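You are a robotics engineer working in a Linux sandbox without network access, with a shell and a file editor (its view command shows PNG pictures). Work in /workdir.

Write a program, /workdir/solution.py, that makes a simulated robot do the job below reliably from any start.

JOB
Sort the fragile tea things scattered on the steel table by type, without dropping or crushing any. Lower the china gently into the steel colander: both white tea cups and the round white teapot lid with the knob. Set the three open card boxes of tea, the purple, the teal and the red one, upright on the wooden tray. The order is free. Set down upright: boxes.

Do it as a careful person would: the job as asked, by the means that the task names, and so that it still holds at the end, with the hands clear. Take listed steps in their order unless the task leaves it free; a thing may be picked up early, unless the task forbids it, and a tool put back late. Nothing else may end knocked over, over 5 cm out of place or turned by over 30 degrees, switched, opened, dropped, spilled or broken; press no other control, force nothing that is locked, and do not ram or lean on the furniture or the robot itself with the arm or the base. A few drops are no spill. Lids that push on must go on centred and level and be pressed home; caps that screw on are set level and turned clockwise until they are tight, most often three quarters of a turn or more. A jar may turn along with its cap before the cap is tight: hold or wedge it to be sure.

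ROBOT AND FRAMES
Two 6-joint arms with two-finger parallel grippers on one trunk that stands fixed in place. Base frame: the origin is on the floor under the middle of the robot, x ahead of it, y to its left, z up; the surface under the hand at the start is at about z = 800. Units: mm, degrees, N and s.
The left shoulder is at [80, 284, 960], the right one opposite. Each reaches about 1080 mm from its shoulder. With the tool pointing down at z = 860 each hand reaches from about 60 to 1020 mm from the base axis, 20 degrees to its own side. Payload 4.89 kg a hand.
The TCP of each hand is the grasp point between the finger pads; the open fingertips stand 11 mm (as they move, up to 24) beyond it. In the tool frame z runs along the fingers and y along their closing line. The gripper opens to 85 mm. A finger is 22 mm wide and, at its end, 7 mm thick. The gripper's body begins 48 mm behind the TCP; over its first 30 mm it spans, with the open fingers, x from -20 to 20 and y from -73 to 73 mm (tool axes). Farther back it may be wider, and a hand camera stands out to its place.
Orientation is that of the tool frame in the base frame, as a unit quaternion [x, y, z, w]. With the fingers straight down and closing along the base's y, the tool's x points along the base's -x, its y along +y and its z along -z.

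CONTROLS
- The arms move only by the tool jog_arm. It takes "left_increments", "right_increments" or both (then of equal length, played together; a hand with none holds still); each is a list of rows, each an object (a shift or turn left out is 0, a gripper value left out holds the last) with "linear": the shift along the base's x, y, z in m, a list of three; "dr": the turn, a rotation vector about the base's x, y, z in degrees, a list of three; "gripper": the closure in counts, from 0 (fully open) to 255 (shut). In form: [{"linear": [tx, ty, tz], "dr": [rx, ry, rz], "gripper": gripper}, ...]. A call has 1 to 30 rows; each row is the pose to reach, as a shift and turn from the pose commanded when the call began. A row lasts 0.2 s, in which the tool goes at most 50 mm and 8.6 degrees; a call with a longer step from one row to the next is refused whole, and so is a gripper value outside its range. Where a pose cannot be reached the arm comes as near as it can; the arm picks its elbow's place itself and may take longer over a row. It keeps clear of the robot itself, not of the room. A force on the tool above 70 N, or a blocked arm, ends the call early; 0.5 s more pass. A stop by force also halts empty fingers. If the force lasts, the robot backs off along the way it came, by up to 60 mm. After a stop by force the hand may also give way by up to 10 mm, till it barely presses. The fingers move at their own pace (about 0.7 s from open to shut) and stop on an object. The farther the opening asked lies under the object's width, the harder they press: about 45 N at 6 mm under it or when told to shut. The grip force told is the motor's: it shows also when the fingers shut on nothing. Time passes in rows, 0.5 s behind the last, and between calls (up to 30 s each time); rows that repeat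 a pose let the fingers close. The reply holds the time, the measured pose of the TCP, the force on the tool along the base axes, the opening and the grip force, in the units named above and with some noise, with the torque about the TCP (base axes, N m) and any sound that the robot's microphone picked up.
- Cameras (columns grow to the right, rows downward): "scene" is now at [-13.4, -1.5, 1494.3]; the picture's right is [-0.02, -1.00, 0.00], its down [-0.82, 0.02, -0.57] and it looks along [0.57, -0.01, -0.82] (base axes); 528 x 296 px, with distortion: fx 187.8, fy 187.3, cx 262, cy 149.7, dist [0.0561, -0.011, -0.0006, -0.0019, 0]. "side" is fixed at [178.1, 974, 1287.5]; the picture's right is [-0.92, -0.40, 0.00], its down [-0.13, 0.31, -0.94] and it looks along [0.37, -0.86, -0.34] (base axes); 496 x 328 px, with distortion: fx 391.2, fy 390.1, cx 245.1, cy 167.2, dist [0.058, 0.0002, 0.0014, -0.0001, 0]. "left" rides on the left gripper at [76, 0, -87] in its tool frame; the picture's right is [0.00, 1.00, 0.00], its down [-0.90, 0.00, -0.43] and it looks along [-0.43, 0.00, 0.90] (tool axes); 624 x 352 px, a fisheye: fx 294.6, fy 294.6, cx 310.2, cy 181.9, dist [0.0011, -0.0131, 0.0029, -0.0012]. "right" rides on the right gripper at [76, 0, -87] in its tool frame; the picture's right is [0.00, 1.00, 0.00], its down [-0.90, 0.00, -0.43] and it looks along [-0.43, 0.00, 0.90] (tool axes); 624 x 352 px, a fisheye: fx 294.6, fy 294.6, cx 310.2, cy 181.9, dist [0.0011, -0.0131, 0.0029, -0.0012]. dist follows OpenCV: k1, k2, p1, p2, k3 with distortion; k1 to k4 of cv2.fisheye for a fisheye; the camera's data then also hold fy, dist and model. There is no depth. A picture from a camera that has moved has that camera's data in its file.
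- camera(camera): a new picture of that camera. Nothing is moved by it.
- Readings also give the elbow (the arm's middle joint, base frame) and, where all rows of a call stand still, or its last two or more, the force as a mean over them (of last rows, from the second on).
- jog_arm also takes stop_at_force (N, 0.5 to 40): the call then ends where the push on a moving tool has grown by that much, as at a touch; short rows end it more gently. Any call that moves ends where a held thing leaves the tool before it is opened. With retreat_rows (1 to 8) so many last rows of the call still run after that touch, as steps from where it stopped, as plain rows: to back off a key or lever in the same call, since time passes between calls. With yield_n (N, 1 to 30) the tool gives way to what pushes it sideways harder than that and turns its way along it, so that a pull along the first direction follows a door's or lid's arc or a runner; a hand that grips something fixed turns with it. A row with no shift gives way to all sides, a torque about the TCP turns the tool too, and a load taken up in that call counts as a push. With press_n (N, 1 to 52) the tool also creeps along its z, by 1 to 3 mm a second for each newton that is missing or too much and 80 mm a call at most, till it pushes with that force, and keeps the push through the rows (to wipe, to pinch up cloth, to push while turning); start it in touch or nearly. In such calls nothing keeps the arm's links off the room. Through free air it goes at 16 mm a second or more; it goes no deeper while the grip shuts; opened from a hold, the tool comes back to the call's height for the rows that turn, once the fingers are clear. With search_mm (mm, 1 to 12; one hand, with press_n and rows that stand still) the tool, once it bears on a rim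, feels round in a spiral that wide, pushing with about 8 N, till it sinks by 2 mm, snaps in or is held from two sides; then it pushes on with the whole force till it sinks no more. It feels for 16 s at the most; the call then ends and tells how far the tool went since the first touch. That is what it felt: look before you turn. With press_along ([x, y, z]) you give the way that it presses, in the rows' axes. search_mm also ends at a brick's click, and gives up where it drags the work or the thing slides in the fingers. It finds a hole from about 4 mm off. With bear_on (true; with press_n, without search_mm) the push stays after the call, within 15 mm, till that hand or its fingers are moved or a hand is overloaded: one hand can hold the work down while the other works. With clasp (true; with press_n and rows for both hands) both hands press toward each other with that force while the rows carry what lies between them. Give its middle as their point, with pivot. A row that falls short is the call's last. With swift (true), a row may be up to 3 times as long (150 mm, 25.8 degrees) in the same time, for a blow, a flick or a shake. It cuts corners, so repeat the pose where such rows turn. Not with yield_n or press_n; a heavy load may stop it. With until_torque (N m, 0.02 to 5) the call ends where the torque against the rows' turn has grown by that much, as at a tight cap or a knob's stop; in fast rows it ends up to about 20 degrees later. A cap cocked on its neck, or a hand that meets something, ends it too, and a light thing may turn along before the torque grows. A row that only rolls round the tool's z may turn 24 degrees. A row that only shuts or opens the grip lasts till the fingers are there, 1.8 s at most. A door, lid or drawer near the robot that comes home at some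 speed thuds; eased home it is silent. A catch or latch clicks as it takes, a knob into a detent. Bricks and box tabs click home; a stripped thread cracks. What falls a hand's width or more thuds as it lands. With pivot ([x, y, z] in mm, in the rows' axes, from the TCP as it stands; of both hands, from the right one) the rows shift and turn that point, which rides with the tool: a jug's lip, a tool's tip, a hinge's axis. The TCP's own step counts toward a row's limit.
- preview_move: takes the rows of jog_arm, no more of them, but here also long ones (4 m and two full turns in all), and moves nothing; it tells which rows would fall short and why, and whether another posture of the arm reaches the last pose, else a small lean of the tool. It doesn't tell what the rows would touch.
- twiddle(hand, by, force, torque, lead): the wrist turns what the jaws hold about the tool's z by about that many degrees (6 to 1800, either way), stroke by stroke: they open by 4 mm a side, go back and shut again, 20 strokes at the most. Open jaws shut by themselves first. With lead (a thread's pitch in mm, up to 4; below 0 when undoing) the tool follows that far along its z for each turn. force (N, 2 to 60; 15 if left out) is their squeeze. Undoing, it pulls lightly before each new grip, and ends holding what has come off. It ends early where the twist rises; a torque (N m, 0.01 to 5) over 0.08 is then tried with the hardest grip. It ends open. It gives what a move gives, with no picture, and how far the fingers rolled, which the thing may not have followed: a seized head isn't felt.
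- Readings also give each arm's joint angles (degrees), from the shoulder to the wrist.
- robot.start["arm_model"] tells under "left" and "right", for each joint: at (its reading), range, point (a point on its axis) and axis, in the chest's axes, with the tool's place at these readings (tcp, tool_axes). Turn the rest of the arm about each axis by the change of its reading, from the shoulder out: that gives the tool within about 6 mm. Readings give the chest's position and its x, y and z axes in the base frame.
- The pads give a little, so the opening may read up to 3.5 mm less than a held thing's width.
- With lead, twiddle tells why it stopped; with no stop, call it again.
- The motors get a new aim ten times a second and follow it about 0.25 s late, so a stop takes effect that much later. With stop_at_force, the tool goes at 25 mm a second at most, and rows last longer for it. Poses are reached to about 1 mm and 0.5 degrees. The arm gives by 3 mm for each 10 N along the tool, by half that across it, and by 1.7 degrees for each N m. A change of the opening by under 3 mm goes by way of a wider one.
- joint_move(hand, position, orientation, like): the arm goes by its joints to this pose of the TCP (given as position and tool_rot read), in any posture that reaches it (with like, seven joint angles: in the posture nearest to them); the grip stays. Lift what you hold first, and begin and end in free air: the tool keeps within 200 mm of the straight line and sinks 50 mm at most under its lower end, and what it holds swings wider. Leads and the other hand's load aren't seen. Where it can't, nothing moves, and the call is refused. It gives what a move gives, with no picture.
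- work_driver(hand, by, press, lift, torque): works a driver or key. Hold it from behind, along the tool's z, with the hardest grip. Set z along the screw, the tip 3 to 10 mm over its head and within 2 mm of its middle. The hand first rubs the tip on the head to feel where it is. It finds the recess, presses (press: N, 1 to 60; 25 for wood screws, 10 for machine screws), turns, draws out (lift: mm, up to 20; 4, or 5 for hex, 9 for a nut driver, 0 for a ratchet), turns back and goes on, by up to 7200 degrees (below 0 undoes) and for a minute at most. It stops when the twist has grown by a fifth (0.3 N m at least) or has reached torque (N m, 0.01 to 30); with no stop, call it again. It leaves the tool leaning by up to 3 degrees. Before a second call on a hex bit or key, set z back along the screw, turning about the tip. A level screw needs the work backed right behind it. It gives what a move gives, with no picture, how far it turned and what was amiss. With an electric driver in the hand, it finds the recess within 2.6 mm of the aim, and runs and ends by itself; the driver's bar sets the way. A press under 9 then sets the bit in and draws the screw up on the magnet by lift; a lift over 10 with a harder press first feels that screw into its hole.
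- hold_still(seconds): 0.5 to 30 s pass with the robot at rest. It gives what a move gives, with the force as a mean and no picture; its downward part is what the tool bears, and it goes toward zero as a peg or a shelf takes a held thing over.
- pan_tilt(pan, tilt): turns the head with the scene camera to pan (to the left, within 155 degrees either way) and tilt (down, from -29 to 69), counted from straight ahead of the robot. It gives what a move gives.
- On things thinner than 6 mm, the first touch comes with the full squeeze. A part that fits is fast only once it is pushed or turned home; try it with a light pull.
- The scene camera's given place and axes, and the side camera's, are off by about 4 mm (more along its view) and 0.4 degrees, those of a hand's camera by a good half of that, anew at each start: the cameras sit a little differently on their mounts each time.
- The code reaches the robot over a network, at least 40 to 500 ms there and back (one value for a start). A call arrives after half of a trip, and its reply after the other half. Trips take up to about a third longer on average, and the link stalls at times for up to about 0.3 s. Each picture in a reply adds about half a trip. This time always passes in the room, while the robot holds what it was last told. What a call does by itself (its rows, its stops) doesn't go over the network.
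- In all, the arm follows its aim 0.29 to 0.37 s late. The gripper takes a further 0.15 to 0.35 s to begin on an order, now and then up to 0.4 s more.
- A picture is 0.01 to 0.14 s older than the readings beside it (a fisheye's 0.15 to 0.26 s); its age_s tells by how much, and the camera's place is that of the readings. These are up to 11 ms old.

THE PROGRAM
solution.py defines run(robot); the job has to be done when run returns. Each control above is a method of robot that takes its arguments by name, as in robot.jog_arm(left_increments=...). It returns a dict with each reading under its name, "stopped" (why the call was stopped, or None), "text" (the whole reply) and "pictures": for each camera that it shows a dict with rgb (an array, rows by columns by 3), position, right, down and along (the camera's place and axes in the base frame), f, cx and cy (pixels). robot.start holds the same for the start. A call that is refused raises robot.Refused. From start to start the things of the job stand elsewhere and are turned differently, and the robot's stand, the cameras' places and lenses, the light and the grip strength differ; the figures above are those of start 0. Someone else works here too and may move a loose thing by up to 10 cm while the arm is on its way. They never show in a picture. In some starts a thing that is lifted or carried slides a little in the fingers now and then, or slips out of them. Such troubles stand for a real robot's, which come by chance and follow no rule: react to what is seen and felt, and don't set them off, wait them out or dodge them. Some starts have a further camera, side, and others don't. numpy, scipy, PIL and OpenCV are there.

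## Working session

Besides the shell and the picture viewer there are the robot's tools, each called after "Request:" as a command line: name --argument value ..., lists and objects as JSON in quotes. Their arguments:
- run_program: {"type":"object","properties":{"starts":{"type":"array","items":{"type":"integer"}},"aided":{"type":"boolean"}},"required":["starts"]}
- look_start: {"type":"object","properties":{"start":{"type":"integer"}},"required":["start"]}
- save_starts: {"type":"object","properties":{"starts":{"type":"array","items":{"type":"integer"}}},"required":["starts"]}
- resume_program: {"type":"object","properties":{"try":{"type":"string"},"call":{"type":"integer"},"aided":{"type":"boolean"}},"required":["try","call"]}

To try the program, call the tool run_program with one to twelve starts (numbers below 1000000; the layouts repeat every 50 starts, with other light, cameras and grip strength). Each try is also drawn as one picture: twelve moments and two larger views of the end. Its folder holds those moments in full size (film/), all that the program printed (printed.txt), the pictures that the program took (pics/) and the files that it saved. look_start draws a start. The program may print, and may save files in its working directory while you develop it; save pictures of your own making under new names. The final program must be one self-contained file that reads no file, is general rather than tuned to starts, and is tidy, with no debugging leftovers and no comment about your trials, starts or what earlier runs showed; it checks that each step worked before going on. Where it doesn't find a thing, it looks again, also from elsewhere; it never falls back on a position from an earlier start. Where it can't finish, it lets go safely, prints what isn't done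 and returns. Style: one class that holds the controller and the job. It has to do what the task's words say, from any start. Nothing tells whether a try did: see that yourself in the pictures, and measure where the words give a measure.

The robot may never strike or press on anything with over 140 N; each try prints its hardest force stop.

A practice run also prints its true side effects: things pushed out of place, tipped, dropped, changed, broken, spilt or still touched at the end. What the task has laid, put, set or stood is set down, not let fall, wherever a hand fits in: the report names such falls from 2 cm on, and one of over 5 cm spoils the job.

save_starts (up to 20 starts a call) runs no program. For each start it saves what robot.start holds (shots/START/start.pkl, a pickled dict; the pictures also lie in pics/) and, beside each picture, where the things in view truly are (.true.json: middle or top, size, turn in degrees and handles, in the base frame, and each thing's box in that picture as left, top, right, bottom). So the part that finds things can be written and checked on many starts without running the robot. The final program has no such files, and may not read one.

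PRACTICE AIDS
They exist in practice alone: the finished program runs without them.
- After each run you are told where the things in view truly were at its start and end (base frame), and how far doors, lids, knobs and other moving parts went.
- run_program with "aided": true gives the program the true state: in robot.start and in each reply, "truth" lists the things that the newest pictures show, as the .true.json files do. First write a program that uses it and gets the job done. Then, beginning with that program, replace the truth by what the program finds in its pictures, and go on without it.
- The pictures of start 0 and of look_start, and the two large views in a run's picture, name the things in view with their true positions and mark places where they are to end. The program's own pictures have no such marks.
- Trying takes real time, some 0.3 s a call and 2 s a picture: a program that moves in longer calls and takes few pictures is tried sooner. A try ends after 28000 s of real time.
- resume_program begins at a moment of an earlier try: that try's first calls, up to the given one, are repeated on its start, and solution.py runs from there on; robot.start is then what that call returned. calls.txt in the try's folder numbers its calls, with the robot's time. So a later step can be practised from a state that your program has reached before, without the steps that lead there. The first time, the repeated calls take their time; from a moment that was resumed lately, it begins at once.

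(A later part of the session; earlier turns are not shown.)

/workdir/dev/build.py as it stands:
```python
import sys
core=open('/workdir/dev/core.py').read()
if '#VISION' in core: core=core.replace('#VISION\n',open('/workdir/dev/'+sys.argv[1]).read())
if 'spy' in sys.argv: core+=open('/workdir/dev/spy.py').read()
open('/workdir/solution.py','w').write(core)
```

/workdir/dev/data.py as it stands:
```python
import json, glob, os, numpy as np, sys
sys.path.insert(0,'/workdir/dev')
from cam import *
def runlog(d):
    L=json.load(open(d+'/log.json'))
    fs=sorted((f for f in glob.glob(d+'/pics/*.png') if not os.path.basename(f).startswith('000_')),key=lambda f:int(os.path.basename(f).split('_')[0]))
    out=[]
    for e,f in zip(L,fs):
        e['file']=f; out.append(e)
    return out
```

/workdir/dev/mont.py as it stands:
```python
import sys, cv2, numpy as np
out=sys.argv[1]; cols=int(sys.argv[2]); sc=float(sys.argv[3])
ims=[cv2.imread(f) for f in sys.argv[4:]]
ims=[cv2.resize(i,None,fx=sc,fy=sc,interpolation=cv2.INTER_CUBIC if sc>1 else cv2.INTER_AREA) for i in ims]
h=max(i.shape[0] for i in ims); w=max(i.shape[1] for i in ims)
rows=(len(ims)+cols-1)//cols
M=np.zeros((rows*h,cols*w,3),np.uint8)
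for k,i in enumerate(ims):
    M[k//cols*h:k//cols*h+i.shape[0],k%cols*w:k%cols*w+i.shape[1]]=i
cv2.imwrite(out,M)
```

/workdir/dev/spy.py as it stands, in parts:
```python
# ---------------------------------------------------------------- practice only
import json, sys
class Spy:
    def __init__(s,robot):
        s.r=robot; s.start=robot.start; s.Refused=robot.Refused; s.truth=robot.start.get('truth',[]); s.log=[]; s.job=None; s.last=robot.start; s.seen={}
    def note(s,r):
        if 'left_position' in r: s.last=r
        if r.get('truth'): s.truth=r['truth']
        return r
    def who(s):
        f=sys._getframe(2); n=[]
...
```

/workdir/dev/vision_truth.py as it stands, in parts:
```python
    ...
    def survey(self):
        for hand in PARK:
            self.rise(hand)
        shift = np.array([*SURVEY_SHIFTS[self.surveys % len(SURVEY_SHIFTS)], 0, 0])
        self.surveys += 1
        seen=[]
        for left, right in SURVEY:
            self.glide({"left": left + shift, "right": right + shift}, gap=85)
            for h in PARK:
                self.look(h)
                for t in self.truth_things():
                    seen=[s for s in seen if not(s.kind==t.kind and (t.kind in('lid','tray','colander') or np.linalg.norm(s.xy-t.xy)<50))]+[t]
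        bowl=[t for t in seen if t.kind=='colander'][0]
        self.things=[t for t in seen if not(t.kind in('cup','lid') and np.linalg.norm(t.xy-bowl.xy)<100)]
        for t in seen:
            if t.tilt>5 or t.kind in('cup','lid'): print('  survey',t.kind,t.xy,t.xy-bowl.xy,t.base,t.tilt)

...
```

Request:
run_program --starts '[1,2,3,4]' --aided true

```text
start 1: the program crashed; ended at 3 s after 1 calls; force stops 0; side effects: none; picture: runs/006_start1/film.png
truly, at the start (base frame, mm): tea box middle [563.0, 229.0, 839.0], turned 18.0 degrees; wooden tray middle [620.0, -270.0, 831.0], turned -90.0 degrees; tea box middle [889.0, -146.0, 839.0], turned 83.0 degrees; tea box middle [546.0, 55.0, 839.0], turned -164.0 degrees; tea cup middle [893.0, 585.0, 835.0], turned 123.0 degrees; colander middle [890.0, 130.0, 862.0], turned -90.0 degrees; tea cup middle [720.0, 353.0, 835.0], turned -10.0 degrees; teapot lid middle [691.0, 49.0, 820.0], turned 75.0 degrees; measuring spoon middle [569.0, 378.0, 803.0], turned 0.0 degrees; measuring spoon middle [572.0, 449.0, 803.0], turned 0.0 degrees
truly, at the end (base frame, mm): tea box middle [563.0, 229.0, 839.0], turned 18.0 degrees; wooden tray middle [620.0, -270.0, 831.0], turned -90.0 degrees; tea box middle [889.0, -146.0, 839.0], turned 83.0 degrees; tea box middle [546.0, 55.0, 839.0], turned -164.0 degrees; tea cup middle [893.0, 585.0, 835.0], turned 123.0 degrees; colander middle [890.0, 130.0, 862.0], turned -90.0 degrees; tea cup middle [720.0, 353.0, 835.0], turned -10.0 degrees; teapot lid middle [691.0, 49.0, 820.0], turned 75.0 degrees; measuring spoon middle [572.0, 449.0, 803.0], turned 0.0 degrees; measuring spoon middle [569.0, 378.0, 803.0], turned 0.0 degrees
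Traceback (most recent call last):
  File "solution.py", line 587, in run
    job.run()
    ~~~~~~~^^
  File "solution.py", line 525, in run
    self.survey()
    ~~~~~~~~~~~^^
  File "solution.py", line 578, in g
    try: r=f(*a,**k)
           ~^^^^^^^^
  File "solution.py", line 264, in survey
    self.glide({"left": left + shift, "right": right + shift}, gap=85)
    ~~~~~~~~~~^^^^^^^^^^^^^^^^^^^^^^^^^^^^^^^^^^^^^^^^^^^^^^^^^^^^^^^^
  File "solution.py", line 219, in glide
    if not self.play(paths, gap):
           ~~~~~~~~~^^^^^^^^^^^^
  File "solution.py", line 197, in play
    self.jog(**arguments)
    ~~~~~~~~^^^^^^^^^^^^^
  File "solution.py", line 182, in jog
    self.state = self.robot.jog_arm(**arguments)
                 ~~~~~~~~~~~~~~~~~~^^^^^^^^^^^^^
  File "solution.py", line 554, in jog_arm
    r=s.note(s.r.jog_arm(**k)); s.n=getattr(s,'n',0)+1
                                    ~~~~~~~~~~~~~~~~^~
TypeError: unsupported operand type(s) for +: 'function' and 'int'

start 2: the program crashed; ended at 3 s after 1 calls; force stops 0; side effects: none; picture: runs/006_start2/film.png
truly, at the start (base frame, mm): tea box middle [456.0, 219.0, 839.0], turned -6.0 degrees; wooden tray middle [570.0, -320.0, 831.0], turned -90.0 degrees; tea box middle [818.0, -241.0, 839.0], turned 0.0 degrees; tea box middle [479.0, 5.0, 839.0], turned -148.0 degrees; tea cup middle [750.0, 322.0, 835.0], turned 8.0 degrees; colander middle [867.0, -6.0, 862.0], turned 93.0 degrees; tea cup middle [596.0, 233.0, 835.0], turned -173.0 degrees; teapot lid middle [636.0, 87.0, 820.0], turned -153.0 degrees; measuring spoon middle [519.0, 328.0, 803.0], turned 0.0 degrees; measuring spoon middle [522.0, 399.0, 803.0], turned 0.0 degrees
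truly, at the end (base frame, mm): tea box middle [456.0, 219.0, 839.0], turned -6.0 degrees; wooden tray middle [570.0, -320.0, 831.0], turned -90.0 degrees; tea box middle [818.0, -241.0, 839.0], turned 0.0 degrees; tea box middle [479.0, 5.0, 839.0], turned -148.0 degrees; tea cup middle [750.0, 322.0, 835.0], turned 8.0 degrees; colander middle [867.0, -6.0, 862.0], turned 93.0 degrees; tea cup middle [596.0, 233.0, 835.0], turned -173.0 degrees; teapot lid middle [636.0, 87.0, 820.0], turned -153.0 degrees; measuring spoon middle [522.0, 399.0, 803.0], turned 0.0 degrees; measuring spoon middle [519.0, 328.0, 803.0], turned 0.0 degrees
Traceback (most recent call last):
  File "solution.py", line 587, in run
    job.run()
    ~~~~~~~^^
  File "solution.py", line 525, in run
    self.survey()
    ~~~~~~~~~~~^^
  File "solution.py", line 578, in g
    try: r=f(*a,**k)
           ~^^^^^^^^
  File "solution.py", line 264, in survey
    self.glide({"left": left + shift, "right": right + shift}, gap=85)
    ~~~~~~~~~~^^^^^^^^^^^^^^^^^^^^^^^^^^^^^^^^^^^^^^^^^^^^^^^^^^^^^^^^
  File "solution.py", line 219, in glide
    if not self.play(paths, gap):
           ~~~~~~~~~^^^^^^^^^^^^
  File "solution.py", line 197, in play
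    self.jog(**arguments)
    ~~~~~~~~^^^^^^^^^^^^^
  File "solution.py", line 182, in jog
    self.state = self.robot.jog_arm(**arguments)
                 ~~~~~~~~~~~~~~~~~~^^^^^^^^^^^^^
  File "solution.py", line 554, in jog_arm
    r=s.note(s.r.jog_arm(**k)); s.n=getattr(s,'n',0)+1
                                    ~~~~~~~~~~~~~~~~^~
TypeError: unsupported operand type(s) for +: 'function' and 'int'

start 3: the program crashed; ended at 3 s after 1 calls; force stops 0; side effects: none; picture: runs/006_start3/film.png
truly, at the start (base frame, mm): tea box middle [404.0, 207.0, 839.0], turned -91.0 degrees; wooden tray middle [502.0, -370.0, 831.0], turned 95.0 degrees; tea box middle [806.0, -183.0, 839.0], turned -110.0 degrees; tea box middle [430.0, 20.0, 839.0], turned -90.0 degrees; tea cup middle [687.0, 309.0, 835.0], turned 9.0 degrees; colander middle [814.0, 104.0, 862.0], turned -7.0 degrees; tea cup middle [521.0, 198.0, 835.0], turned 4.0 degrees; teapot lid middle [549.0, 35.0, 820.0], turned 33.0 degrees; measuring spoon middle [469.0, 328.0, 803.0], turned 0.0 degrees; measuring spoon middle [472.0, 399.0, 803.0], turned 0.0 degrees
truly, at the end (base frame, mm): tea box middle [404.0, 207.0, 839.0], turned -91.0 degrees; wooden tray middle [502.0, -370.0, 831.0], turned 95.0 degrees; tea box middle [806.0, -183.0, 839.0], turned -110.0 degrees; tea box middle [430.0, 20.0, 839.0], turned -90.0 degrees; tea cup middle [687.0, 309.0, 835.0], turned 9.0 degrees; colander middle [814.0, 104.0, 862.0], turned -7.0 degrees; tea cup middle [521.0, 198.0, 835.0], turned 4.0 degrees; teapot lid middle [549.0, 35.0, 820.0], turned 33.0 degrees; measuring spoon middle [472.0, 399.0, 803.0], turned 0.0 degrees; measuring spoon middle [469.0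, 328.0, 803.0], turned 0.0 degrees
Traceback (most recent call last):
  File "solution.py", line 587, in run
    job.run()
    ~~~~~~~^^
  File "solution.py", line 525, in run
    self.survey()
    ~~~~~~~~~~~^^
  File "solution.py", line 578, in g
    try: r=f(*a,**k)
           ~^^^^^^^^
  File "solution.py", line 264, in survey
    self.glide({"left": left + shift, "right": right + shift}, gap=85)
    ~~~~~~~~~~^^^^^^^^^^^^^^^^^^^^^^^^^^^^^^^^^^^^^^^^^^^^^^^^^^^^^^^^
  File "solution.py", line 219, in glide
    if not self.play(paths, gap):
           ~~~~~~~~~^^^^^^^^^^^^
  File "solution.py", line 197, in play
    self.jog(**arguments)
    ~~~~~~~~^^^^^^^^^^^^^
  File "solution.py", line 182, in jog
    self.state = self.robot.jog_arm(**arguments)
                 ~~~~~~~~~~~~~~~~~~^^^^^^^^^^^^^
  File "solution.py", line 554, in jog_arm
    r=s.note(s.r.jog_arm(**k)); s.n=getattr(s,'n',0)+1
                                    ~~~~~~~~~~~~~~~~^~
TypeError: unsupported operand type(s) for +: 'function' and 'int'

start 4: the program crashed; ended at 3 s after 1 calls; force stops 0; side effects: none; picture: runs/006_start4/film.png
truly, at the start (base frame, mm): tea box middle [407.0, 187.0, 839.0], turned 30.0 degrees; wooden tray middle [520.0, -320.0, 831.0], turned -90.0 degrees; tea box middle [822.0, -209.0, 839.0], turned -177.0 degrees; tea box middle [393.0, 32.0, 839.0], turned 81.0 degrees; tea cup middle [701.0, 437.0, 835.0], turned -171.0 degrees; colander middle [790.0, 80.0, 862.0], turned -90.0 degrees; tea cup middle [593.0, 131.0, 835.0], turned -72.0 degrees; teapot lid middle [523.0, -20.0, 820.0], turned 87.0 degrees; rock sugar tub middle [750.0, -360.0, 835.0], turned -87.0 degrees; measuring spoon middle [470.0, 328.0, 803.0], turned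 0.0 degrees; measuring spoon middle [473.0, 399.0, 803.0], turned 0.0 degrees
truly, at the end (base frame, mm): tea box middle [407.0, 187.0, 839.0], turned 30.0 degrees; wooden tray middle [520.0, -320.0, 831.0], turned -90.0 degrees; tea box middle [822.0, -209.0, 839.0], turned -177.0 degrees; tea box middle [393.0, 32.0, 839.0], turned 81.0 degrees; tea cup middle [701.0, 437.0, 835.0], turned -171.0 degrees; colander middle [790.0, 80.0, 862.0], turned -90.0 degrees; tea cup middle [593.0, 131.0, 835.0], turned -72.0 degrees; teapot lid middle [523.0, -20.0, 820.0], turned 87.0 degrees; measuring spoon middle [473.0, 399.0, 803.0], turned 0.0 degrees; measuring spoon middle [470.0, 328.0, 803.0], turned 0.0 degrees
Traceback (most recent call last):
  File "solution.py", line 587, in run
    job.run()
    ~~~~~~~^^
  File "solution.py", line 525, in run
    self.survey()
    ~~~~~~~~~~~^^
  File "solution.py", line 578, in g
    try: r=f(*a,**k)
           ~^^^^^^^^
  File "solution.py", line 264, in survey
    self.glide({"left": left + shift, "right": right + shift}, gap=85)
    ~~~~~~~~~~^^^^^^^^^^^^^^^^^^^^^^^^^^^^^^^^^^^^^^^^^^^^^^^^^^^^^^^^
  File "solution.py", line 219, in glide
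    if not self.play(paths, gap):
           ~~~~~~~~~^^^^^^^^^^^^
  File "solution.py", line 197, in play
    self.jog(**arguments)
    ~~~~~~~~^^^^^^^^^^^^^
  File "solution.py", line 182, in jog
    self.state = self.robot.jog_arm(**arguments)
                 ~~~~~~~~~~~~~~~~~~^^^^^^^^^^^^^
  File "solution.py", line 554, in jog_arm
    r=s.note(s.r.jog_arm(**k)); s.n=getattr(s,'n',0)+1
                                    ~~~~~~~~~~~~~~~~^~
TypeError: unsupported operand type(s) for +: 'function' and 'int'
```

```bash
cd /workdir; python3 - <<'E'
s=open('dev/spy.py').read()
s=s.replace("s.seen={}","s.seen={}; s.n=0").replace("s.n=getattr(s,'n',0)+1","s.n+=1")
s=s.replace("import json, sys\n","import json, sys, builtins\nTRACE=open('trace.txt','w',buffering=1)\ndef tr(*a): builtins.print(*a,file=TRACE)\ndef print(*a):\n    tr(*a); builtins.print(*a)\n")
head,body=s.split("class Spy:")
body=body.replace("print(","tr(")
open('dev/spy.py','w').write(head+"class Spy:"+body)
s=open('dev/vision_truth.py').read().replace("print('  survey'","tr('  survey'")
open('dev/vision_truth.py','w').write(s)
E
python3 dev/build.py vision_truth.py spy; rm -rf runs/006*
```

```text
(no output)
```

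Request:
run_program --starts '[1]' --aided true

```text
start 1: the program ran to its end; ended at 298 s after 113 calls; force stops 0; side effects: none; picture: runs/007_start1/film.png
truly, at the start (base frame, mm): tea box middle [563.0, 229.0, 839.0], turned 18.0 degrees; wooden tray middle [620.0, -270.0, 831.0], turned -90.0 degrees; tea box middle [889.0, -146.0, 839.0], turned 83.0 degrees; tea box middle [546.0, 55.0, 839.0], turned -164.0 degrees; tea cup middle [893.0, 585.0, 835.0], turned 123.0 degrees; colander middle [890.0, 130.0, 862.0], turned -90.0 degrees; tea cup middle [720.0, 353.0, 835.0], turned -10.0 degrees; teapot lid middle [691.0, 49.0, 820.0], turned 75.0 degrees; measuring spoon middle [569.0, 378.0, 803.0], turned 0.0 degrees; measuring spoon middle [572.0, 449.0, 803.0], turned 0.0 degrees
truly, at the end (base frame, mm): tea box middle [619.0, -400.0, 848.0], turned 0.0 degrees; wooden tray middle [620.0, -270.0, 831.0], turned -90.0 degrees; tea box middle [619.0, -280.0, 848.0], turned 0.0 degrees; tea box middle [621.0, -159.0, 848.0], turned -180.0 degrees; tea cup middle [934.0, 139.0, 867.0], turned 94.0 degrees; colander middle [890.0, 130.0, 862.0], turned -90.0 degrees; tea cup middle [862.0, 165.0, 867.0], turned 101.0 degrees; teapot lid middle [883.0, 111.0, 842.0], turned 176.0 degrees; measuring spoon middle [569.0, 378.0, 803.0], turned 0.0 degrees
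truly, parts that move: front handle of the herb box turns from 0 (shut) to 95 (open) degrees: 0 at the start, 0 to 0 on the way, 0 at the end; kettle lid turns from 0 (shut) to 82 (open) degrees: -0 at the start, -0 to -0 on the way, -0 at the end; kettle switch turns from 0 (shut) to 14 (open) degrees: 0 at the start, 0 to 0 on the way, 0 at the end; kitchen scale tare button slides from 0 (shut) to 2 (open) mm: -0 at the start, -0 to -0 on the way, -0 at the end; front handle of the first large storage box turns from 0 (shut) to 95 (open) degrees: 0 at the start, 0 to 0 on the way, 0 at the end; front handle of the second large storage box turns from 0 (shut) to 95 (open) degrees: 0 at the start, 0 to 0 on the way, 0 at the end
```

```bash
cd /workdir; ls runs/007_start1; grep -v '^  #' runs/007_start1/trace.txt | cut -c1-330
```

```text
calls.txt
film
film.png
log.json
pics
printed.txt
solution.py
trace.txt
  survey cup [893. 585.] [  3. 455.] 800.0 0
  survey cup [720. 353.] [-170.  223.] 800.0 0
  survey lid [691.  49.] [-199.  -81.] 800.0 0
SURVEY [('box', 563.0, 229.0, 18, 0), ('tray', 620.0, -270.0, -90, 0), ('box', 889.0, -146.0, 83, 0), ('box', 546.0, 55.0, -164, 0), ('cup', 893.0, 585.0, 123, 0), ('colander', 890.0, 130.0, -90, 0), ('cup', 720.0, 353.0, -10, 0), ('lid', 691.0, 49.0, 75, 0)] []
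REFIND box [563. 229.] 18.0 by 0.0 score 0
REFIND box [563. 229.] 18.0 by 0.0 score 0
GRASP box [563. 229. 860.  18.   0.] gap 84 shift 0 room 52.1
REFIND tray [ 620. -270.] -90.0 by 0.0 score 0
REFIND box [ 619. -400.] 0.0 by 1.0 score 0
PLACED set height 1.4
REFIND box [ 889. -146.] 83.0 by 0.0 score 0
REFIND box [ 889. -146.] 83.0 by 0.0 score 0
GRASP box [ 889. -146.  860.   83.    0.] gap 84 shift 0 room 35.9
REFIND tray [ 620. -270.] -90.0 by 0.0 score 0
REFIND box [ 619. -280.] 0.0 by 1.0 score 0
PLACED set height -0.1
REFIND box [546.  55.] -164.0 by 0.0 score 0
REFIND box [546.  55.] -164.0 by 0.0 score 0
GRASP box [546.  55. 860.  16.   0.] gap 84 shift 0 room 32.5
REFIND tray [ 620. -270.] -90.0 by 0.0 score 0
REFIND box [ 621. -159.] -180.0 by 1.4 score 0
PLACED set height 0.6
REFIND lid [691.  49.] 75.0 by 0.0 score 0
REFIND lid [691.  49.] 75.0 by 0.0 score 0
GRASP lid [692.6  48.7 848.6 -10.   10. ] gap 42 shift 0 room 29.4
REFIND colander [890. 130.] -90.0 by 0.0 score 0
PLACED set height 0.4
REFIND cup [893. 585.] 123.0 by 0.0 score 0
REFIND cup [893. 585.] 123.0 by 0.0 score 0
GRASP cup [ 895.8  587.4  857.6 -140.    18. ] gap 85 shift 0 room 176.1
REFIND colander [890. 130.] -90.0 by 0.0 score 0
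PLACED set height 14.4
REFIND cup [720. 353.] -10.0 by 0.0 score 0
REFIND cup [720. 353.] -10.0 by 0.0 score 0
GRASP cup [ 720.  353.  857. -160.    0.] gap 85 shift 0 room 78.3
REFIND colander [890. 130.] -90.0 by 0.0 score 0
PLACED set height 12.1
  survey cup [934. 139.] [44.  9.] 832.0 1
  survey cup [862. 165.] [-28.  35.] 831.0 3
  survey lid [883. 111.] [ -7. -19.] 822.0 0
SURVEY [('box', 619.0, -400.0, 0, 0), ('tray', 620.0, -270.0, -90, 0), ('box', 619.0, -280.0, 0, 0), ('box', 621.0, -159.0, -180, 0), ('colander', 890.0, 130.0, -90, 0)] ['lid', 'cup', 'cup']
```

View /workdir/runs/007_start1/film.png

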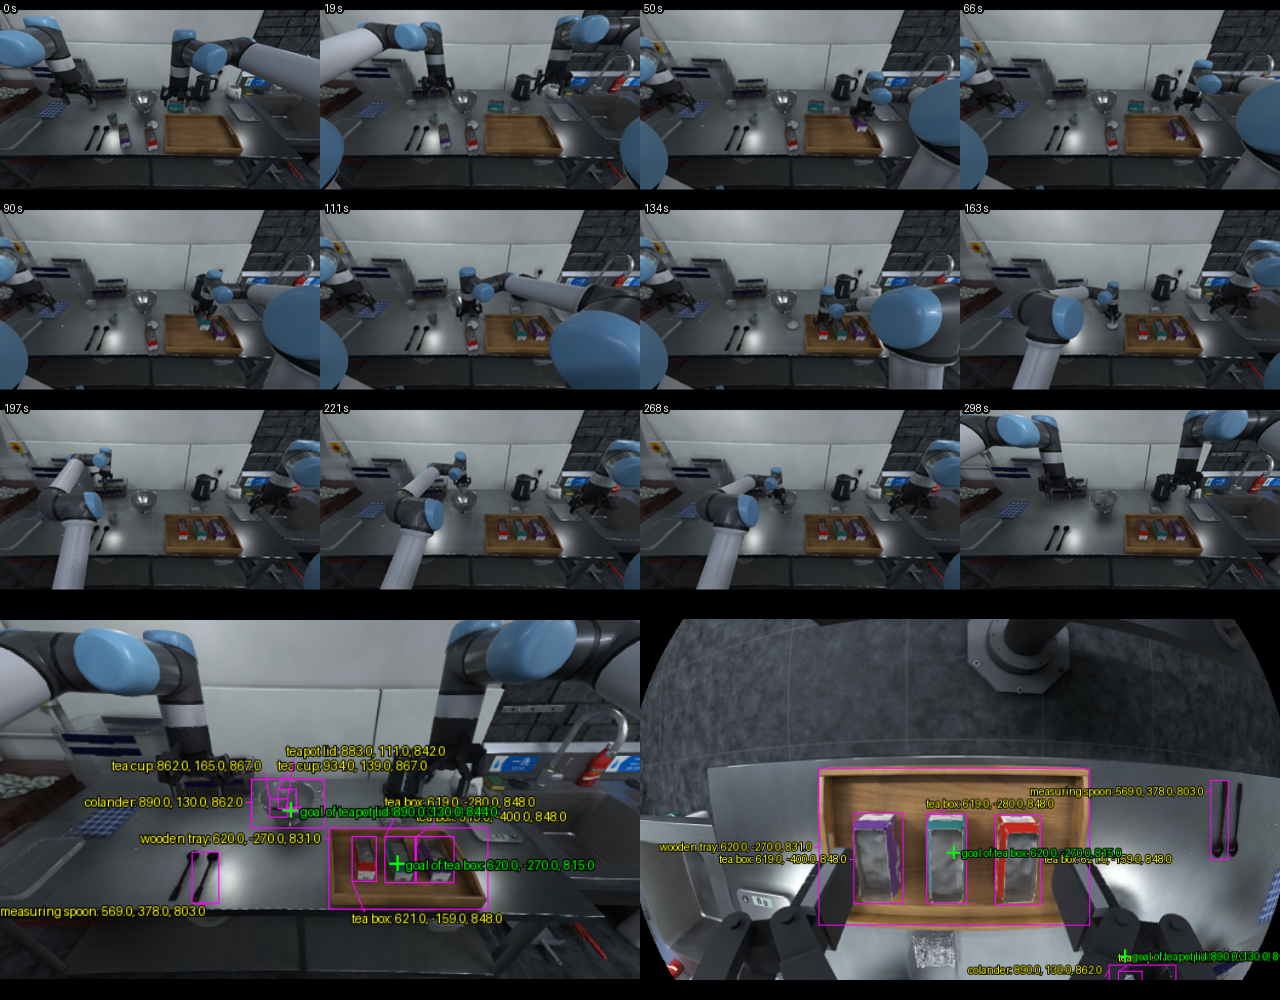

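Request:
run_program --starts '[2,3,4,5,10,17,18,16]' --aided true

```text
start 2: the program ran to its end; ended at 303 s after 136 calls; force stops 0; side effects: none; picture: runs/008_start2/film.png
truly, at the start (base frame, mm): tea box middle [456.0, 219.0, 839.0], turned -6.0 degrees; wooden tray middle [570.0, -320.0, 831.0], turned -90.0 degrees; tea box middle [818.0, -241.0, 839.0], turned 0.0 degrees; tea box middle [479.0, 5.0, 839.0], turned -148.0 degrees; tea cup middle [750.0, 322.0, 835.0], turned 8.0 degrees; colander middle [867.0, -6.0, 862.0], turned 93.0 degrees; tea cup middle [596.0, 233.0, 835.0], turned -173.0 degrees; teapot lid middle [636.0, 87.0, 820.0], turned -153.0 degrees; measuring spoon middle [519.0, 328.0, 803.0], turned 0.0 degrees; measuring spoon middle [522.0, 399.0, 803.0], turned 0.0 degrees
truly, at the end (base frame, mm): tea box middle [569.0, -449.0, 848.0], turned 0.0 degrees; wooden tray middle [570.0, -320.0, 831.0], turned -90.0 degrees; tea box middle [572.0, -330.0, 848.0], turned 0.0 degrees; tea box middle [571.0, -210.0, 848.0], turned 180.0 degrees; tea cup middle [912.0, -4.0, 868.0], turned -13.0 degrees; colander middle [867.0, -6.0, 862.0], turned 93.0 degrees; tea cup middle [845.0, 32.0, 868.0], turned -4.0 degrees; teapot lid middle [857.0, -24.0, 842.0], turned -23.0 degrees; measuring spoon middle [519.0, 328.0, 803.0], turned 0.0 degrees; rock sugar tub middle [800.0, -360.0, 835.0], turned -87.0 degrees; measuring spoon middle [522.0, 399.0, 803.0], turned 0.0 degrees
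truly, parts that move: front handle of the herb box turns from 0 (shut) to 95 (open) degrees: 0 at the start, 0 to 0 on the way, 0 at the end; front handle of the second large storage box turns from 0 (shut) to 95 (open) degrees: 0 at the start, 0 to 0 on the way, 0 at the end; front handle of the first large storage box turns from 0 (shut) to 95 (open) degrees: 0 at the start, 0 to 0 on the way, 0 at the end; kettle lid turns from 0 (shut) to 82 (open) degrees: -0 at the start, -0 to -0 on the way, -0 at the end; kettle switch turns from 0 (shut) to 14 (open) degrees: 0 at the start, 0 to 0 on the way, 0 at the end; kitchen scale tare button slides from 0 (shut) to 2 (open) mm: -0 at the start, -0 to -0 on the way, -0 at the end
Trouble: lost box

start 3: the program ran to its end; ended at 280 s after 116 calls; force stops 0; side effects: none; picture: runs/008_start3/film.png
truly, at the start (base frame, mm): tea box middle [404.0, 207.0, 839.0], turned -91.0 degrees; wooden tray middle [502.0, -370.0, 831.0], turned 95.0 degrees; tea box middle [806.0, -183.0, 839.0], turned -110.0 degrees; tea box middle [430.0, 20.0, 839.0], turned -90.0 degrees; tea cup middle [687.0, 309.0, 835.0], turned 9.0 degrees; colander middle [814.0, 104.0, 862.0], turned -7.0 degrees; tea cup middle [521.0, 198.0, 835.0], turned 4.0 degrees; teapot lid middle [549.0, 35.0, 820.0], turned 33.0 degrees; measuring spoon middle [469.0, 328.0, 803.0], turned 0.0 degrees; measuring spoon middle [472.0, 399.0, 803.0], turned 0.0 degrees
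truly, at the end (base frame, mm): tea box middle [514.0, -500.0, 848.0], turned -175.0 degrees; wooden tray middle [502.0, -370.0, 831.0], turned 95.0 degrees; tea box middle [506.0, -378.0, 848.0], turned -174.0 degrees; tea box middle [487.0, -250.0, 848.0], turned -174.0 degrees; tea cup middle [858.0, 112.0, 867.0], turned 19.0 degrees; colander middle [814.0, 104.0, 862.0], turned -7.0 degrees; tea cup middle [788.0, 140.0, 868.0], turned 4.0 degrees; teapot lid middle [805.0, 86.0, 842.0], turned 33.0 degrees; measuring spoon middle [469.0, 328.0, 803.0], turned 0.0 degrees; measuring spoon middle [472.0, 399.0, 803.0], turned 0.0 degrees
truly, parts that move: front handle of the herb box turns from 0 (shut) to 95 (open) degrees: 0 at the start, 0 to 0 on the way, 0 at the end; front handle of the second large storage box turns from 0 (shut) to 95 (open) degrees: 0 at the start, 0 to 0 on the way, 0 at the end; front handle of the first large storage box turns from 0 (shut) to 95 (open) degrees: 0 at the start, 0 to 0 on the way, 0 at the end; kettle lid turns from 0 (shut) to 82 (open) degrees: -0 at the start, -0 to -0 on the way, -0 at the end; kettle switch turns from 0 (shut) to 14 (open) degrees: 0 at the start, 0 to 0 on the way, 0 at the end; kitchen scale tare button slides from 0 (shut) to 2 (open) mm: -0 at the start, -0 to -0 on the way, -0 at the end

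start 4: the program ran to its end; ended at 259 s after 112 calls; force stops 0; side effects: none; picture: runs/008_start4/film.png
truly, at the start (base frame, mm): tea box middle [407.0, 187.0, 839.0], turned 30.0 degrees; wooden tray middle [520.0, -320.0, 831.0], turned -90.0 degrees; tea box middle [822.0, -209.0, 839.0], turned -177.0 degrees; tea box middle [393.0, 32.0, 839.0], turned 81.0 degrees; tea cup middle [701.0, 437.0, 835.0], turned -171.0 degrees; colander middle [790.0, 80.0, 862.0], turned -90.0 degrees; tea cup middle [593.0, 131.0, 835.0], turned -72.0 degrees; teapot lid middle [523.0, -20.0, 820.0], turned 87.0 degrees; rock sugar tub middle [750.0, -360.0, 835.0], turned -87.0 degrees; measuring spoon middle [470.0, 328.0, 803.0], turned 0.0 degrees; measuring spoon middle [473.0, 399.0, 803.0], turned 0.0 degrees
truly, at the end (base frame, mm): tea box middle [520.0, -450.0, 848.0], turned 1.0 degrees; wooden tray middle [520.0, -320.0, 831.0], turned -90.0 degrees; tea box middle [520.0, -319.0, 848.0], turned -179.0 degrees; tea box middle [518.0, -190.0, 848.0], turned 0.0 degrees; tea cup middle [834.0, 87.0, 867.0], turned 171.0 degrees; colander middle [790.0, 80.0, 862.0], turned -90.0 degrees; tea cup middle [766.0, 118.0, 867.0], turned 39.0 degrees; teapot lid middle [781.0, 61.0, 842.0], turned 87.0 degrees; measuring spoon middle [470.0, 328.0, 803.0], turned 0.0 degrees; measuring spoon middle [473.0, 399.0, 803.0], turned 0.0 degrees
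truly, parts that move: front handle of the herb box turns from 0 (shut) to 95 (open) degrees: 0 at the start, 0 to 0 on the way, 0 at the end; front handle of the second large storage box turns from 0 (shut) to 95 (open) degrees: 0 at the start, 0 to 0 on the way, 0 at the end; front handle of the first large storage box turns from 0 (shut) to 95 (open) degrees: 0 at the start, 0 to 0 on the way, 0 at the end; kettle lid turns from 0 (shut) to 82 (open) degrees: -0 at the start, -0 to -0 on the way, -0 at the end; kettle switch turns from 0 (shut) to 14 (open) degrees: 0 at the start, 0 to 0 on the way, 0 at the end; kitchen scale tare button slides from 0 (shut) to 2 (open) mm: -0 at the start, -0 to -0 on the way, -0 at the end

start 5: the program ran to its end; ended at 265 s after 115 calls; force stops 0; side effects: none; picture: runs/008_start5/film.png
truly, at the start (base frame, mm): tea box middle [467.0, 181.0, 839.0], turned 4.0 degrees; wooden tray middle [570.0, -320.0, 831.0], turned -90.0 degrees; tea box middle [787.0, -210.0, 839.0], turned 84.0 degrees; tea box middle [438.0, 24.0, 839.0], turned 82.0 degrees; tea cup middle [840.0, 451.0, 835.0], turned 25.0 degrees; colander middle [867.0, 52.0, 862.0], turned -86.0 degrees; tea cup middle [638.0, 228.0, 835.0], turned -3.0 degrees; teapot lid middle [611.0, -9.0, 820.0], turned -167.0 degrees; measuring spoon middle [520.0, 328.0, 803.0], turned 0.0 degrees; measuring spoon middle [523.0, 399.0, 803.0], turned 0.0 degrees; rock sugar tub middle [800.0, -360.0, 835.0], turned -87.0 degrees
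truly, at the end (base frame, mm): tea box middle [568.0, -450.0, 848.0], turned 0.0 degrees; wooden tray middle [570.0, -320.0, 831.0], turned -90.0 degrees; tea box middle [570.0, -199.0, 848.0], turned 0.0 degrees; tea box middle [571.0, -328.0, 848.0], turned 0.0 degrees; tea cup middle [911.0, 59.0, 867.0], turned 5.0 degrees; colander middle [867.0, 52.0, 862.0], turned -86.0 degrees; tea cup middle [842.0, 89.0, 868.0], turned 115.0 degrees; teapot lid middle [859.0, 33.0, 842.0], turned -117.0 degrees; measuring spoon middle [520.0, 328.0, 803.0], turned 0.0 degrees; measuring spoon middle [523.0, 399.0, 803.0], turned 0.0 degrees
truly, parts that move: front handle of the herb box turns from 0 (shut) to 95 (open) degrees: 0 at the start, 0 to 0 on the way, 0 at the end; front handle of the second large storage box turns from 0 (shut) to 95 (open) degrees: 0 at the start, 0 to 0 on the way, 0 at the end; front handle of the first large storage box turns from 0 (shut) to 95 (open) degrees: 0 at the start, 0 to 0 on the way, 0 at the end; kettle lid turns from 0 (shut) to 82 (open) degrees: -0 at the start, -0 to -0 on the way, -0 at the end; kettle switch turns from 0 (shut) to 14 (open) degrees: 0 at the start, 0 to 0 on the way, 0 at the end; kitchen scale tare button slides from 0 (shut) to 2 (open) mm: -0 at the start, -0 to -0 on the way, -0 at the end

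start 10: the program ran to its end; ended at 295 s after 116 calls; force stops 0; side effects: none; picture: runs/008_start10/film.png
truly, at the start (base frame, mm): tea box middle [476.0, 187.0, 839.0], turned 91.0 degrees; wooden tray middle [537.0, -355.0, 831.0], turned 81.0 degrees; tea box middle [817.0, -206.0, 839.0], turned -7.0 degrees; tea box middle [482.0, 29.0, 839.0], turned 85.0 degrees; tea cup middle [677.0, 537.0, 835.0], turned -78.0 degrees; colander middle [888.0, 25.0, 862.0], turned 85.0 degrees; tea cup middle [615.0, 232.0, 835.0], turned -71.0 degrees; teapot lid middle [584.0, 58.0, 820.0], turned 8.0 degrees; measuring spoon middle [520.0, 328.0, 803.0], turned 0.0 degrees; measuring spoon middle [523.0, 399.0, 803.0], turned 0.0 degrees
truly, at the end (base frame, mm): tea box middle [516.0, -484.0, 848.0], turned 171.0 degrees; wooden tray middle [537.0, -355.0, 831.0], turned 81.0 degrees; tea box middle [556.0, -247.0, 848.0], turned -9.0 degrees; tea box middle [537.0, -366.0, 848.0], turned 171.0 degrees; tea cup middle [932.0, 29.0, 867.0], turned -108.0 degrees; colander middle [888.0, 25.0, 862.0], turned 85.0 degrees; tea cup middle [863.0, 62.0, 867.0], turned 89.0 degrees; teapot lid middle [878.0, 6.0, 842.0], turned 138.0 degrees; measuring spoon middle [520.0, 328.0, 803.0], turned 0.0 degrees; measuring spoon middle [523.0, 399.0, 803.0], turned 0.0 degrees
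truly, parts that move: front handle of the herb box turns from 0 (shut) to 95 (open) degrees: 0 at the start, 0 to 0 on the way, 0 at the end; front handle of the second large storage box turns from 0 (shut) to 95 (open) degrees: 0 at the start, 0 to 0 on the way, 0 at the end; front handle of the first large storage box turns from 0 (shut) to 95 (open) degrees: 0 at the start, 0 to 0 on the way, 0 at the end; kettle lid turns from 0 (shut) to 82 (open) degrees: -0 at the start, -0 to -0 on the way, -0 at the end; kitchen scale tare button slides from 0 (shut) to 2 (open) mm: -0 at the start, -0 to -0 on the way, -0 at the end; kettle switch turns from 0 (shut) to 14 (open) degrees: 0 at the start, 0 to 0 on the way, 0 at the end

start 17: the program ran to its end; ended at 265 s after 116 calls; force stops 0; side effects: none; picture: runs/008_start17/film.png
truly, at the start (base frame, mm): tea box middle [589.0, 199.0, 839.0], turned 177.0 degrees; wooden tray middle [586.0, -424.0, 831.0], turned -81.0 degrees; tea box middle [873.0, -243.0, 839.0], turned -129.0 degrees; tea box middle [538.0, -10.0, 839.0], turned -105.0 degrees; tea cup middle [853.0, 468.0, 835.0], turned -49.0 degrees; colander middle [916.0, 35.0, 862.0], turned 91.0 degrees; tea cup middle [731.0, 143.0, 835.0], turned 63.0 degrees; teapot lid middle [711.0, 27.0, 820.0], turned -106.0 degrees; measuring spoon middle [570.0, 278.0, 803.0], turned 0.0 degrees; measuring spoon middle [573.0, 349.0, 803.0], turned 0.0 degrees
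truly, at the end (base frame, mm): tea box middle [606.0, -552.0, 848.0], turned -171.0 degrees; wooden tray middle [586.0, -424.0, 831.0], turned -81.0 degrees; tea box middle [588.0, -435.0, 848.0], turned -171.0 degrees; tea box middle [570.0, -314.0, 848.0], turned -171.0 degrees; tea cup middle [961.0, 39.0, 868.0], turned -169.0 degrees; colander middle [916.0, 35.0, 862.0], turned 91.0 degrees; tea cup middle [891.0, 71.0, 867.0], turned -6.0 degrees; teapot lid middle [909.0, 15.0, 842.0], turned -106.0 degrees; measuring spoon middle [570.0, 278.0, 803.0], turned 0.0 degrees; measuring spoon middle [573.0, 349.0, 803.0], turned 0.0 degrees
truly, parts that move: front handle of the second large storage box turns from 0 (shut) to 95 (open) degrees: 0 at the start, 0 to 0 on the way, 0 at the end; front handle of the herb box turns from 0 (shut) to 95 (open) degrees: 0 at the start, 0 to 0 on the way, 0 at the end; front handle of the first large storage box turns from 0 (shut) to 95 (open) degrees: 0 at the start, 0 to 0 on the way, 0 at the end; kettle switch turns from 0 (shut) to 14 (open) degrees: 0 at the start, 0 to 0 on the way, 0 at the end; kitchen scale tare button slides from 0 (shut) to 2 (open) mm: -0 at the start, -0 to -0 on the way, -0 at the end; kettle lid turns from 0 (shut) to 82 (open) degrees: -0 at the start, -0 to -0 on the way, -0 at the end

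start 18: the program ran to its end; ended at 250 s after 113 calls; force stops 0; side effects: none; picture: runs/008_start18/film.png
truly, at the start (base frame, mm): tea box middle [480.0, 200.0, 839.0], turned -90.0 degrees; wooden tray middle [570.0, -320.0, 831.0], turned -90.0 degrees; tea box middle [823.0, -198.0, 839.0], turned 90.0 degrees; tea box middle [498.0, -32.0, 839.0], turned -7.0 degrees; tea cup middle [611.0, 510.0, 835.0], turned 95.0 degrees; colander middle [871.0, 75.0, 862.0], turned -15.0 degrees; tea cup middle [588.0, 189.0, 835.0], turned -89.0 degrees; teapot lid middle [577.0, 84.0, 820.0], turned -76.0 degrees; measuring spoon middle [519.0, 328.0, 803.0], turned 0.0 degrees; measuring spoon middle [522.0, 399.0, 803.0], turned 0.0 degrees
truly, at the end (base frame, mm): tea box middle [569.0, -450.0, 848.0], turned -180.0 degrees; wooden tray middle [570.0, -320.0, 831.0], turned -90.0 degrees; tea box middle [570.0, -330.0, 848.0], turned -180.0 degrees; tea box middle [570.0, -210.0, 848.0], turned 0.0 degrees; tea cup middle [916.0, 80.0, 867.0], turned 65.0 degrees; colander middle [871.0, 75.0, 862.0], turned -15.0 degrees; tea cup middle [845.0, 112.0, 867.0], turned 30.0 degrees; teapot lid middle [863.0, 56.0, 842.0], turned -36.0 degrees; measuring spoon middle [519.0, 328.0, 803.0], turned 0.0 degrees; measuring spoon middle [522.0, 399.0, 803.0], turned 0.0 degrees
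truly, parts that move: front handle of the herb box turns from 0 (shut) to 95 (open) degrees: 0 at the start, 0 to 0 on the way, 0 at the end; front handle of the second large storage box turns from 0 (shut) to 95 (open) degrees: 0 at the start, 0 to 0 on the way, 0 at the end; front handle of the first large storage box turns from 0 (shut) to 95 (open) degrees: 0 at the start, 0 to 0 on the way, 0 at the end; kettle lid turns from 0 (shut) to 82 (open) degrees: -0 at the start, -0 to -0 on the way, -0 at the end; kettle switch turns from 0 (shut) to 14 (open) degrees: 0 at the start, 0 to 0 on the way, 0 at the end; kitchen scale tare button slides from 0 (shut) to 2 (open) mm: -0 at the start, -0 to -0 on the way, -0 at the end

start 16: the program ran to its end; ended at 266 s after 115 calls; force stops 0; side effects: none; picture: runs/008_start16/film.png
truly, at the start (base frame, mm): tea box middle [480.0, 200.0, 839.0], turned -90.0 degrees; wooden tray middle [570.0, -320.0, 831.0], turned -90.0 degrees; tea box middle [864.0, -177.0, 839.0], turned -137.0 degrees; tea box middle [480.0, 38.0, 839.0], turned 136.0 degrees; tea cup middle [722.0, 292.0, 835.0], turned 68.0 degrees; colander middle [840.0, 80.0, 862.0], turned -90.0 degrees; tea cup middle [569.0, 226.0, 835.0], turned -91.0 degrees; teapot lid middle [634.0, 7.0, 820.0], turned 32.0 degrees; measuring spoon middle [519.0, 328.0, 803.0], turned 0.0 degrees; measuring spoon middle [522.0, 399.0, 803.0], turned 0.0 degrees; rock sugar tub middle [800.0, -360.0, 835.0], turned -87.0 degrees
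truly, at the end (base frame, mm): tea box middle [570.0, -450.0, 848.0], turned 180.0 degrees; wooden tray middle [570.0, -320.0, 831.0], turned -90.0 degrees; tea box middle [570.0, -330.0, 848.0], turned 0.0 degrees; tea box middle [569.0, -210.0, 848.0], turned 179.0 degrees; tea cup middle [884.0, 89.0, 867.0], turned 56.0 degrees; colander middle [840.0, 80.0, 862.0], turned -90.0 degrees; tea cup middle [813.0, 115.0, 867.0], turned 27.0 degrees; teapot lid middle [833.0, 61.0, 842.0], turned 32.0 degrees; measuring spoon middle [519.0, 328.0, 803.0], turned 0.0 degrees; measuring spoon middle [522.0, 399.0, 803.0], turned 0.0 degrees
truly, parts that move: front handle of the herb box turns from 0 (shut) to 95 (open) degrees: 0 at the start, 0 to 0 on the way, 0 at the end; front handle of the second large storage box turns from 0 (shut) to 95 (open) degrees: 0 at the start, 0 to 0 on the way, 0 at the end; front handle of the first large storage box turns from 0 (shut) to 95 (open) degrees: 0 at the start, 0 to 0 on the way, 0 at the end; kettle lid turns from 0 (shut) to 82 (open) degrees: -0 at the start, -0 to -0 on the way, -0 at the end; kettle switch turns from 0 (shut) to 14 (open) degrees: 0 at the start, 0 to 0 on the way, 0 at the end; kitchen scale tare button slides from 0 (shut) to 2 (open) mm: -0 at the start, -0 to -0 on the way, -0 at the end
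```

```bash
cd /workdir; for d in runs/008_start*; do echo == $d; grep -E 'MOVED|Trouble|PLACED|  survey.*(8[2-9][0-9]\.0) ' $d/trace.txt | cut -c1-120 | tr '\n' ';' | sed 's/PLACED set height/P/g; s/  survey//g'; echo; done; grep -n -B12 -A3 Trouble runs/008_start2/trace.txt | cut -c1-260
```

```text
== runs/008_start10
P 0.6;P 1.5;P -0.4;P 2.0;P 9.9;P 12.0; cup [932.  29.] [44.  4.] 832.0 0; cup [863.  62.] [-25.  37.] 832.0 0; lid [878.   6.] [-10. -19.] 822.0 0;
== runs/008_start16
P 1.7;P 0.6;P -0.5;P 0.3;P 12.8;P 14.9; cup [884.  89.] [44.  9.] 829.0 4; cup [813. 115.] [-27.  35.] 831.0 1; lid [833.  61.] [ -7. -19.] 822.0 0;
== runs/008_start17
P 0.6;P 0.4;P 1.5;P 1.2;P 10.8;P 10.9; cup [961.  39.] [45.  4.] 833.0 0; cup [891.  71.] [-25.  36.] 831.0 1; lid [909.  15.] [ -7. -20.] 822.0 0;
== runs/008_start18
P 0.4;P 0.1;P -0.3;P 1.6;P 14.3;P 11.7; cup [916.  80.] [45.  5.] 832.0 1; cup [845. 112.] [-26.  37.] 830.0 2; lid [863.  56.] [ -8. -19.] 822.0 0;
== runs/008_start2
Trouble: lost box;P -0.5;P 0.8;P 0.5;P -0.4;P 13.9;P 12.0; cup [912.  -4.] [45.  2.] 831.0 2; cup [845.  32.] [-22.  38.] 831.0 3; lid [857. -24.] [-10. -18.] 822.0 0;
== runs/008_start3
P -0.5;P -0.1;P 1.7;P -0.1;P 11.1;P 11.4; cup [858. 112.] [44.  8.] 827.0 6; cup [788. 140.] [-26.  36.] 831.0 3; lid [805.  86.] [ -9. -18.] 822.0 0;
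== runs/008_start4
P 1.6;P 0.6;P 0.9;P 0.8;P 11.7;P 13.3; cup [834.  87.] [44.  7.] 829.0 4; cup [766. 118.] [-24.  38.] 830.0 3; lid [781.  61.] [ -9. -19.] 822.0 0;
== runs/008_start5
P 0.6;P 0.1;P -0.5;P 0.6;P 14.1;P 11.7; cup [911.  59.] [44.  7.] 830.0 3; cup [842.  89.] [-25.  37.] 831.0 2; lid [859.  33.] [ -8. -19.] 822.0 0;
5-  #7 11.1 glide<survey<g l [761.0, 199.5, 1150.5] F[-0.1, -0.3, -0.1] gap 85.2 g 0.1 q 43.6,6.9   
6-  #7 11.1 glide<survey<g r [700.5, -339.4, 1180.2] F[1.4, 0.7, -0.1] gap 84.9 g 0.1 q 60.8,-4.9   
7-  #10 14.8 glide<survey<g l [519.9, 189.6, 1179.8] F[0.2, 0.5, 0.1] gap 85.2 g 0.1 q 74.1,10.3   
8-  #10 14.8 glide<survey<g r [521.1, -330.1, 1199.2] F[0.0, 0.7, 0.4] gap 84.9 g 0.0 q 76.8,-4.9   
9-  survey cup [750. 322.] [-117.  328.] 800.0 0
10-  survey cup [596. 233.] [-271.  239.] 800.0 0
11-  survey lid [636.  87.] [-231.   93.] 800.0 0
12-SURVEY [('box', 456.0, 219.0, -6, 0), ('tray', 570.0, -320.0, -90, 0), ('box', 818.0, -241.0, 0, 0), ('box', 479.0, 5.0, -148, 0), ('cup', 750.0, 322.0, 8, 0), ('colander', 867.0, -6.0, 93, 0), ('cup', 596.0, 233.0, -173, 0), ('lid', 636.0, 87.0, -153, 0)] 
13-  #13 19.8 glide<travel<park l [469.9, 540.5, 1129.9] F[0.3, -0.9, 0.6] gap 85.2 g 0.0 q 102.1,-34.6   
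14-  #14 26.1 glide<travel<approach<g<pick r [456.0, 218.8, 1010.8] F[-0.2, -0.2, 0.2] gap 84.9 g 0.1 q 61.3,53.9   
15-REFIND box [456. 219.] -6.0 by 0.0 score 0
16-  #16 28.9 glide<approach<g<pick r [456.8, 218.8, 923.4] F[0.6, -0.2, 0.3] gap 84.9 g 0.1 q 69.4,53.9   
17:Trouble: lost box
18-  #18 30.1 set_gap<recover r [456.8, 218.8, 923.5] F[0.5, 0.5, 0.3] gap 84.9 g 0.1 q 69.4,53.9   
19-  #19 32.4 glide<rise<recover r [455.8, 219.7, 1000.4] F[-0.3, -0.1, -0.5] gap 84.9 g 0.1 q 62.3,54.0   
20-  #20 35.6 glide<survey<g l [449.8, 510.2, 1200.4] F[0.6, 0.5, 0.3] gap 85.2 g 0.0 q 86.6,-28.4   
```

```bash
cd /workdir; grep -n SURVEY runs/008_start2/trace.txt | cut -c1-330; python3 - <<'E'
import sys; sys.path.insert(0,'dev')
from data import *
L=runlog('runs/008_start2')
for e in L[7:11]: print(e['file'],e['tag'],e['t'],[(t['name'],t['centre']) for t in e['truth'] if 'box' in t['name']])
E
python3 dev/mont.py view/a.png 2 1 runs/008_start2/pics/0{09,10}*.png; ls runs/008_start2/pics | head -20
```

```text
12:SURVEY [('box', 456.0, 219.0, -6, 0), ('tray', 570.0, -320.0, -90, 0), ('box', 818.0, -241.0, 0, 0), ('box', 479.0, 5.0, -148, 0), ('cup', 750.0, 322.0, 8, 0), ('colander', 867.0, -6.0, 93, 0), ('cup', 596.0, 233.0, -173, 0), ('lid', 636.0, 87.0, -153, 0)] []
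31:SURVEY [('box', 479.0, 147.0, -8, 0), ('tray', 570.0, -320.0, -90, 0), ('box', 818.0, -241.0, 0, 0), ('box', 479.0, 5.0, -148, 0), ('cup', 750.0, 322.0, 8, 0), ('colander', 867.0, -6.0, 93, 0), ('cup', 596.0, 233.0, -173, 0), ('lid', 636.0, 87.0, -153, 0)] []
145:SURVEY [('box', 569.0, -449.0, 0, 0), ('tray', 570.0, -320.0, -90, 0), ('box', 572.0, -330.0, 0, 0), ('box', 571.0, -210.0, 180, 0), ('colander', 867.0, -6.0, 93, 0)] ['lid', 'cup', 'cup']
runs/008_start2/pics/014_right.png survey<g 14.8 [('tea box', [456.0, 219.0, 839.0]), ('tea box', [818.0, -241.0, 839.0]), ('tea box', [479.0, 5.0, 839.0])]
runs/008_start2/pics/018_right.png refind<g<approach<g<pick 26.1 [('tea box', [456.0, 219.0, 839.0]), ('tea box', [818.0, -241.0, 839.0]), ('tea box', [479.0, 5.0, 839.0])]
runs/008_start2/pics/020_right.png refind<g<approach<g<pick 28.9 [('tea box', [479.0, 147.0, 839.0]), ('tea box', [818.0, -241.0, 839.0]), ('tea box', [479.0, 5.0, 839.0])]
runs/008_start2/pics/025_left.png survey<g 35.6 [('tea box', [479.0, 147.0, 839.0]), ('tea box', [818.0, -241.0, 839.0]), ('tea box', [479.0, 5.0, 839.0])]
000_left.json
000_left.png
000_right.json
000_right.png
000_scene.json
000_scene.png
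000_side.json
000_side.png
002_left.json
002_left.png
003_right.json
003_right.png
006_left.json
006_left.png
007_right.json
007_right.png
009_left.json
009_left.png
010_right.json
010_right.png
```

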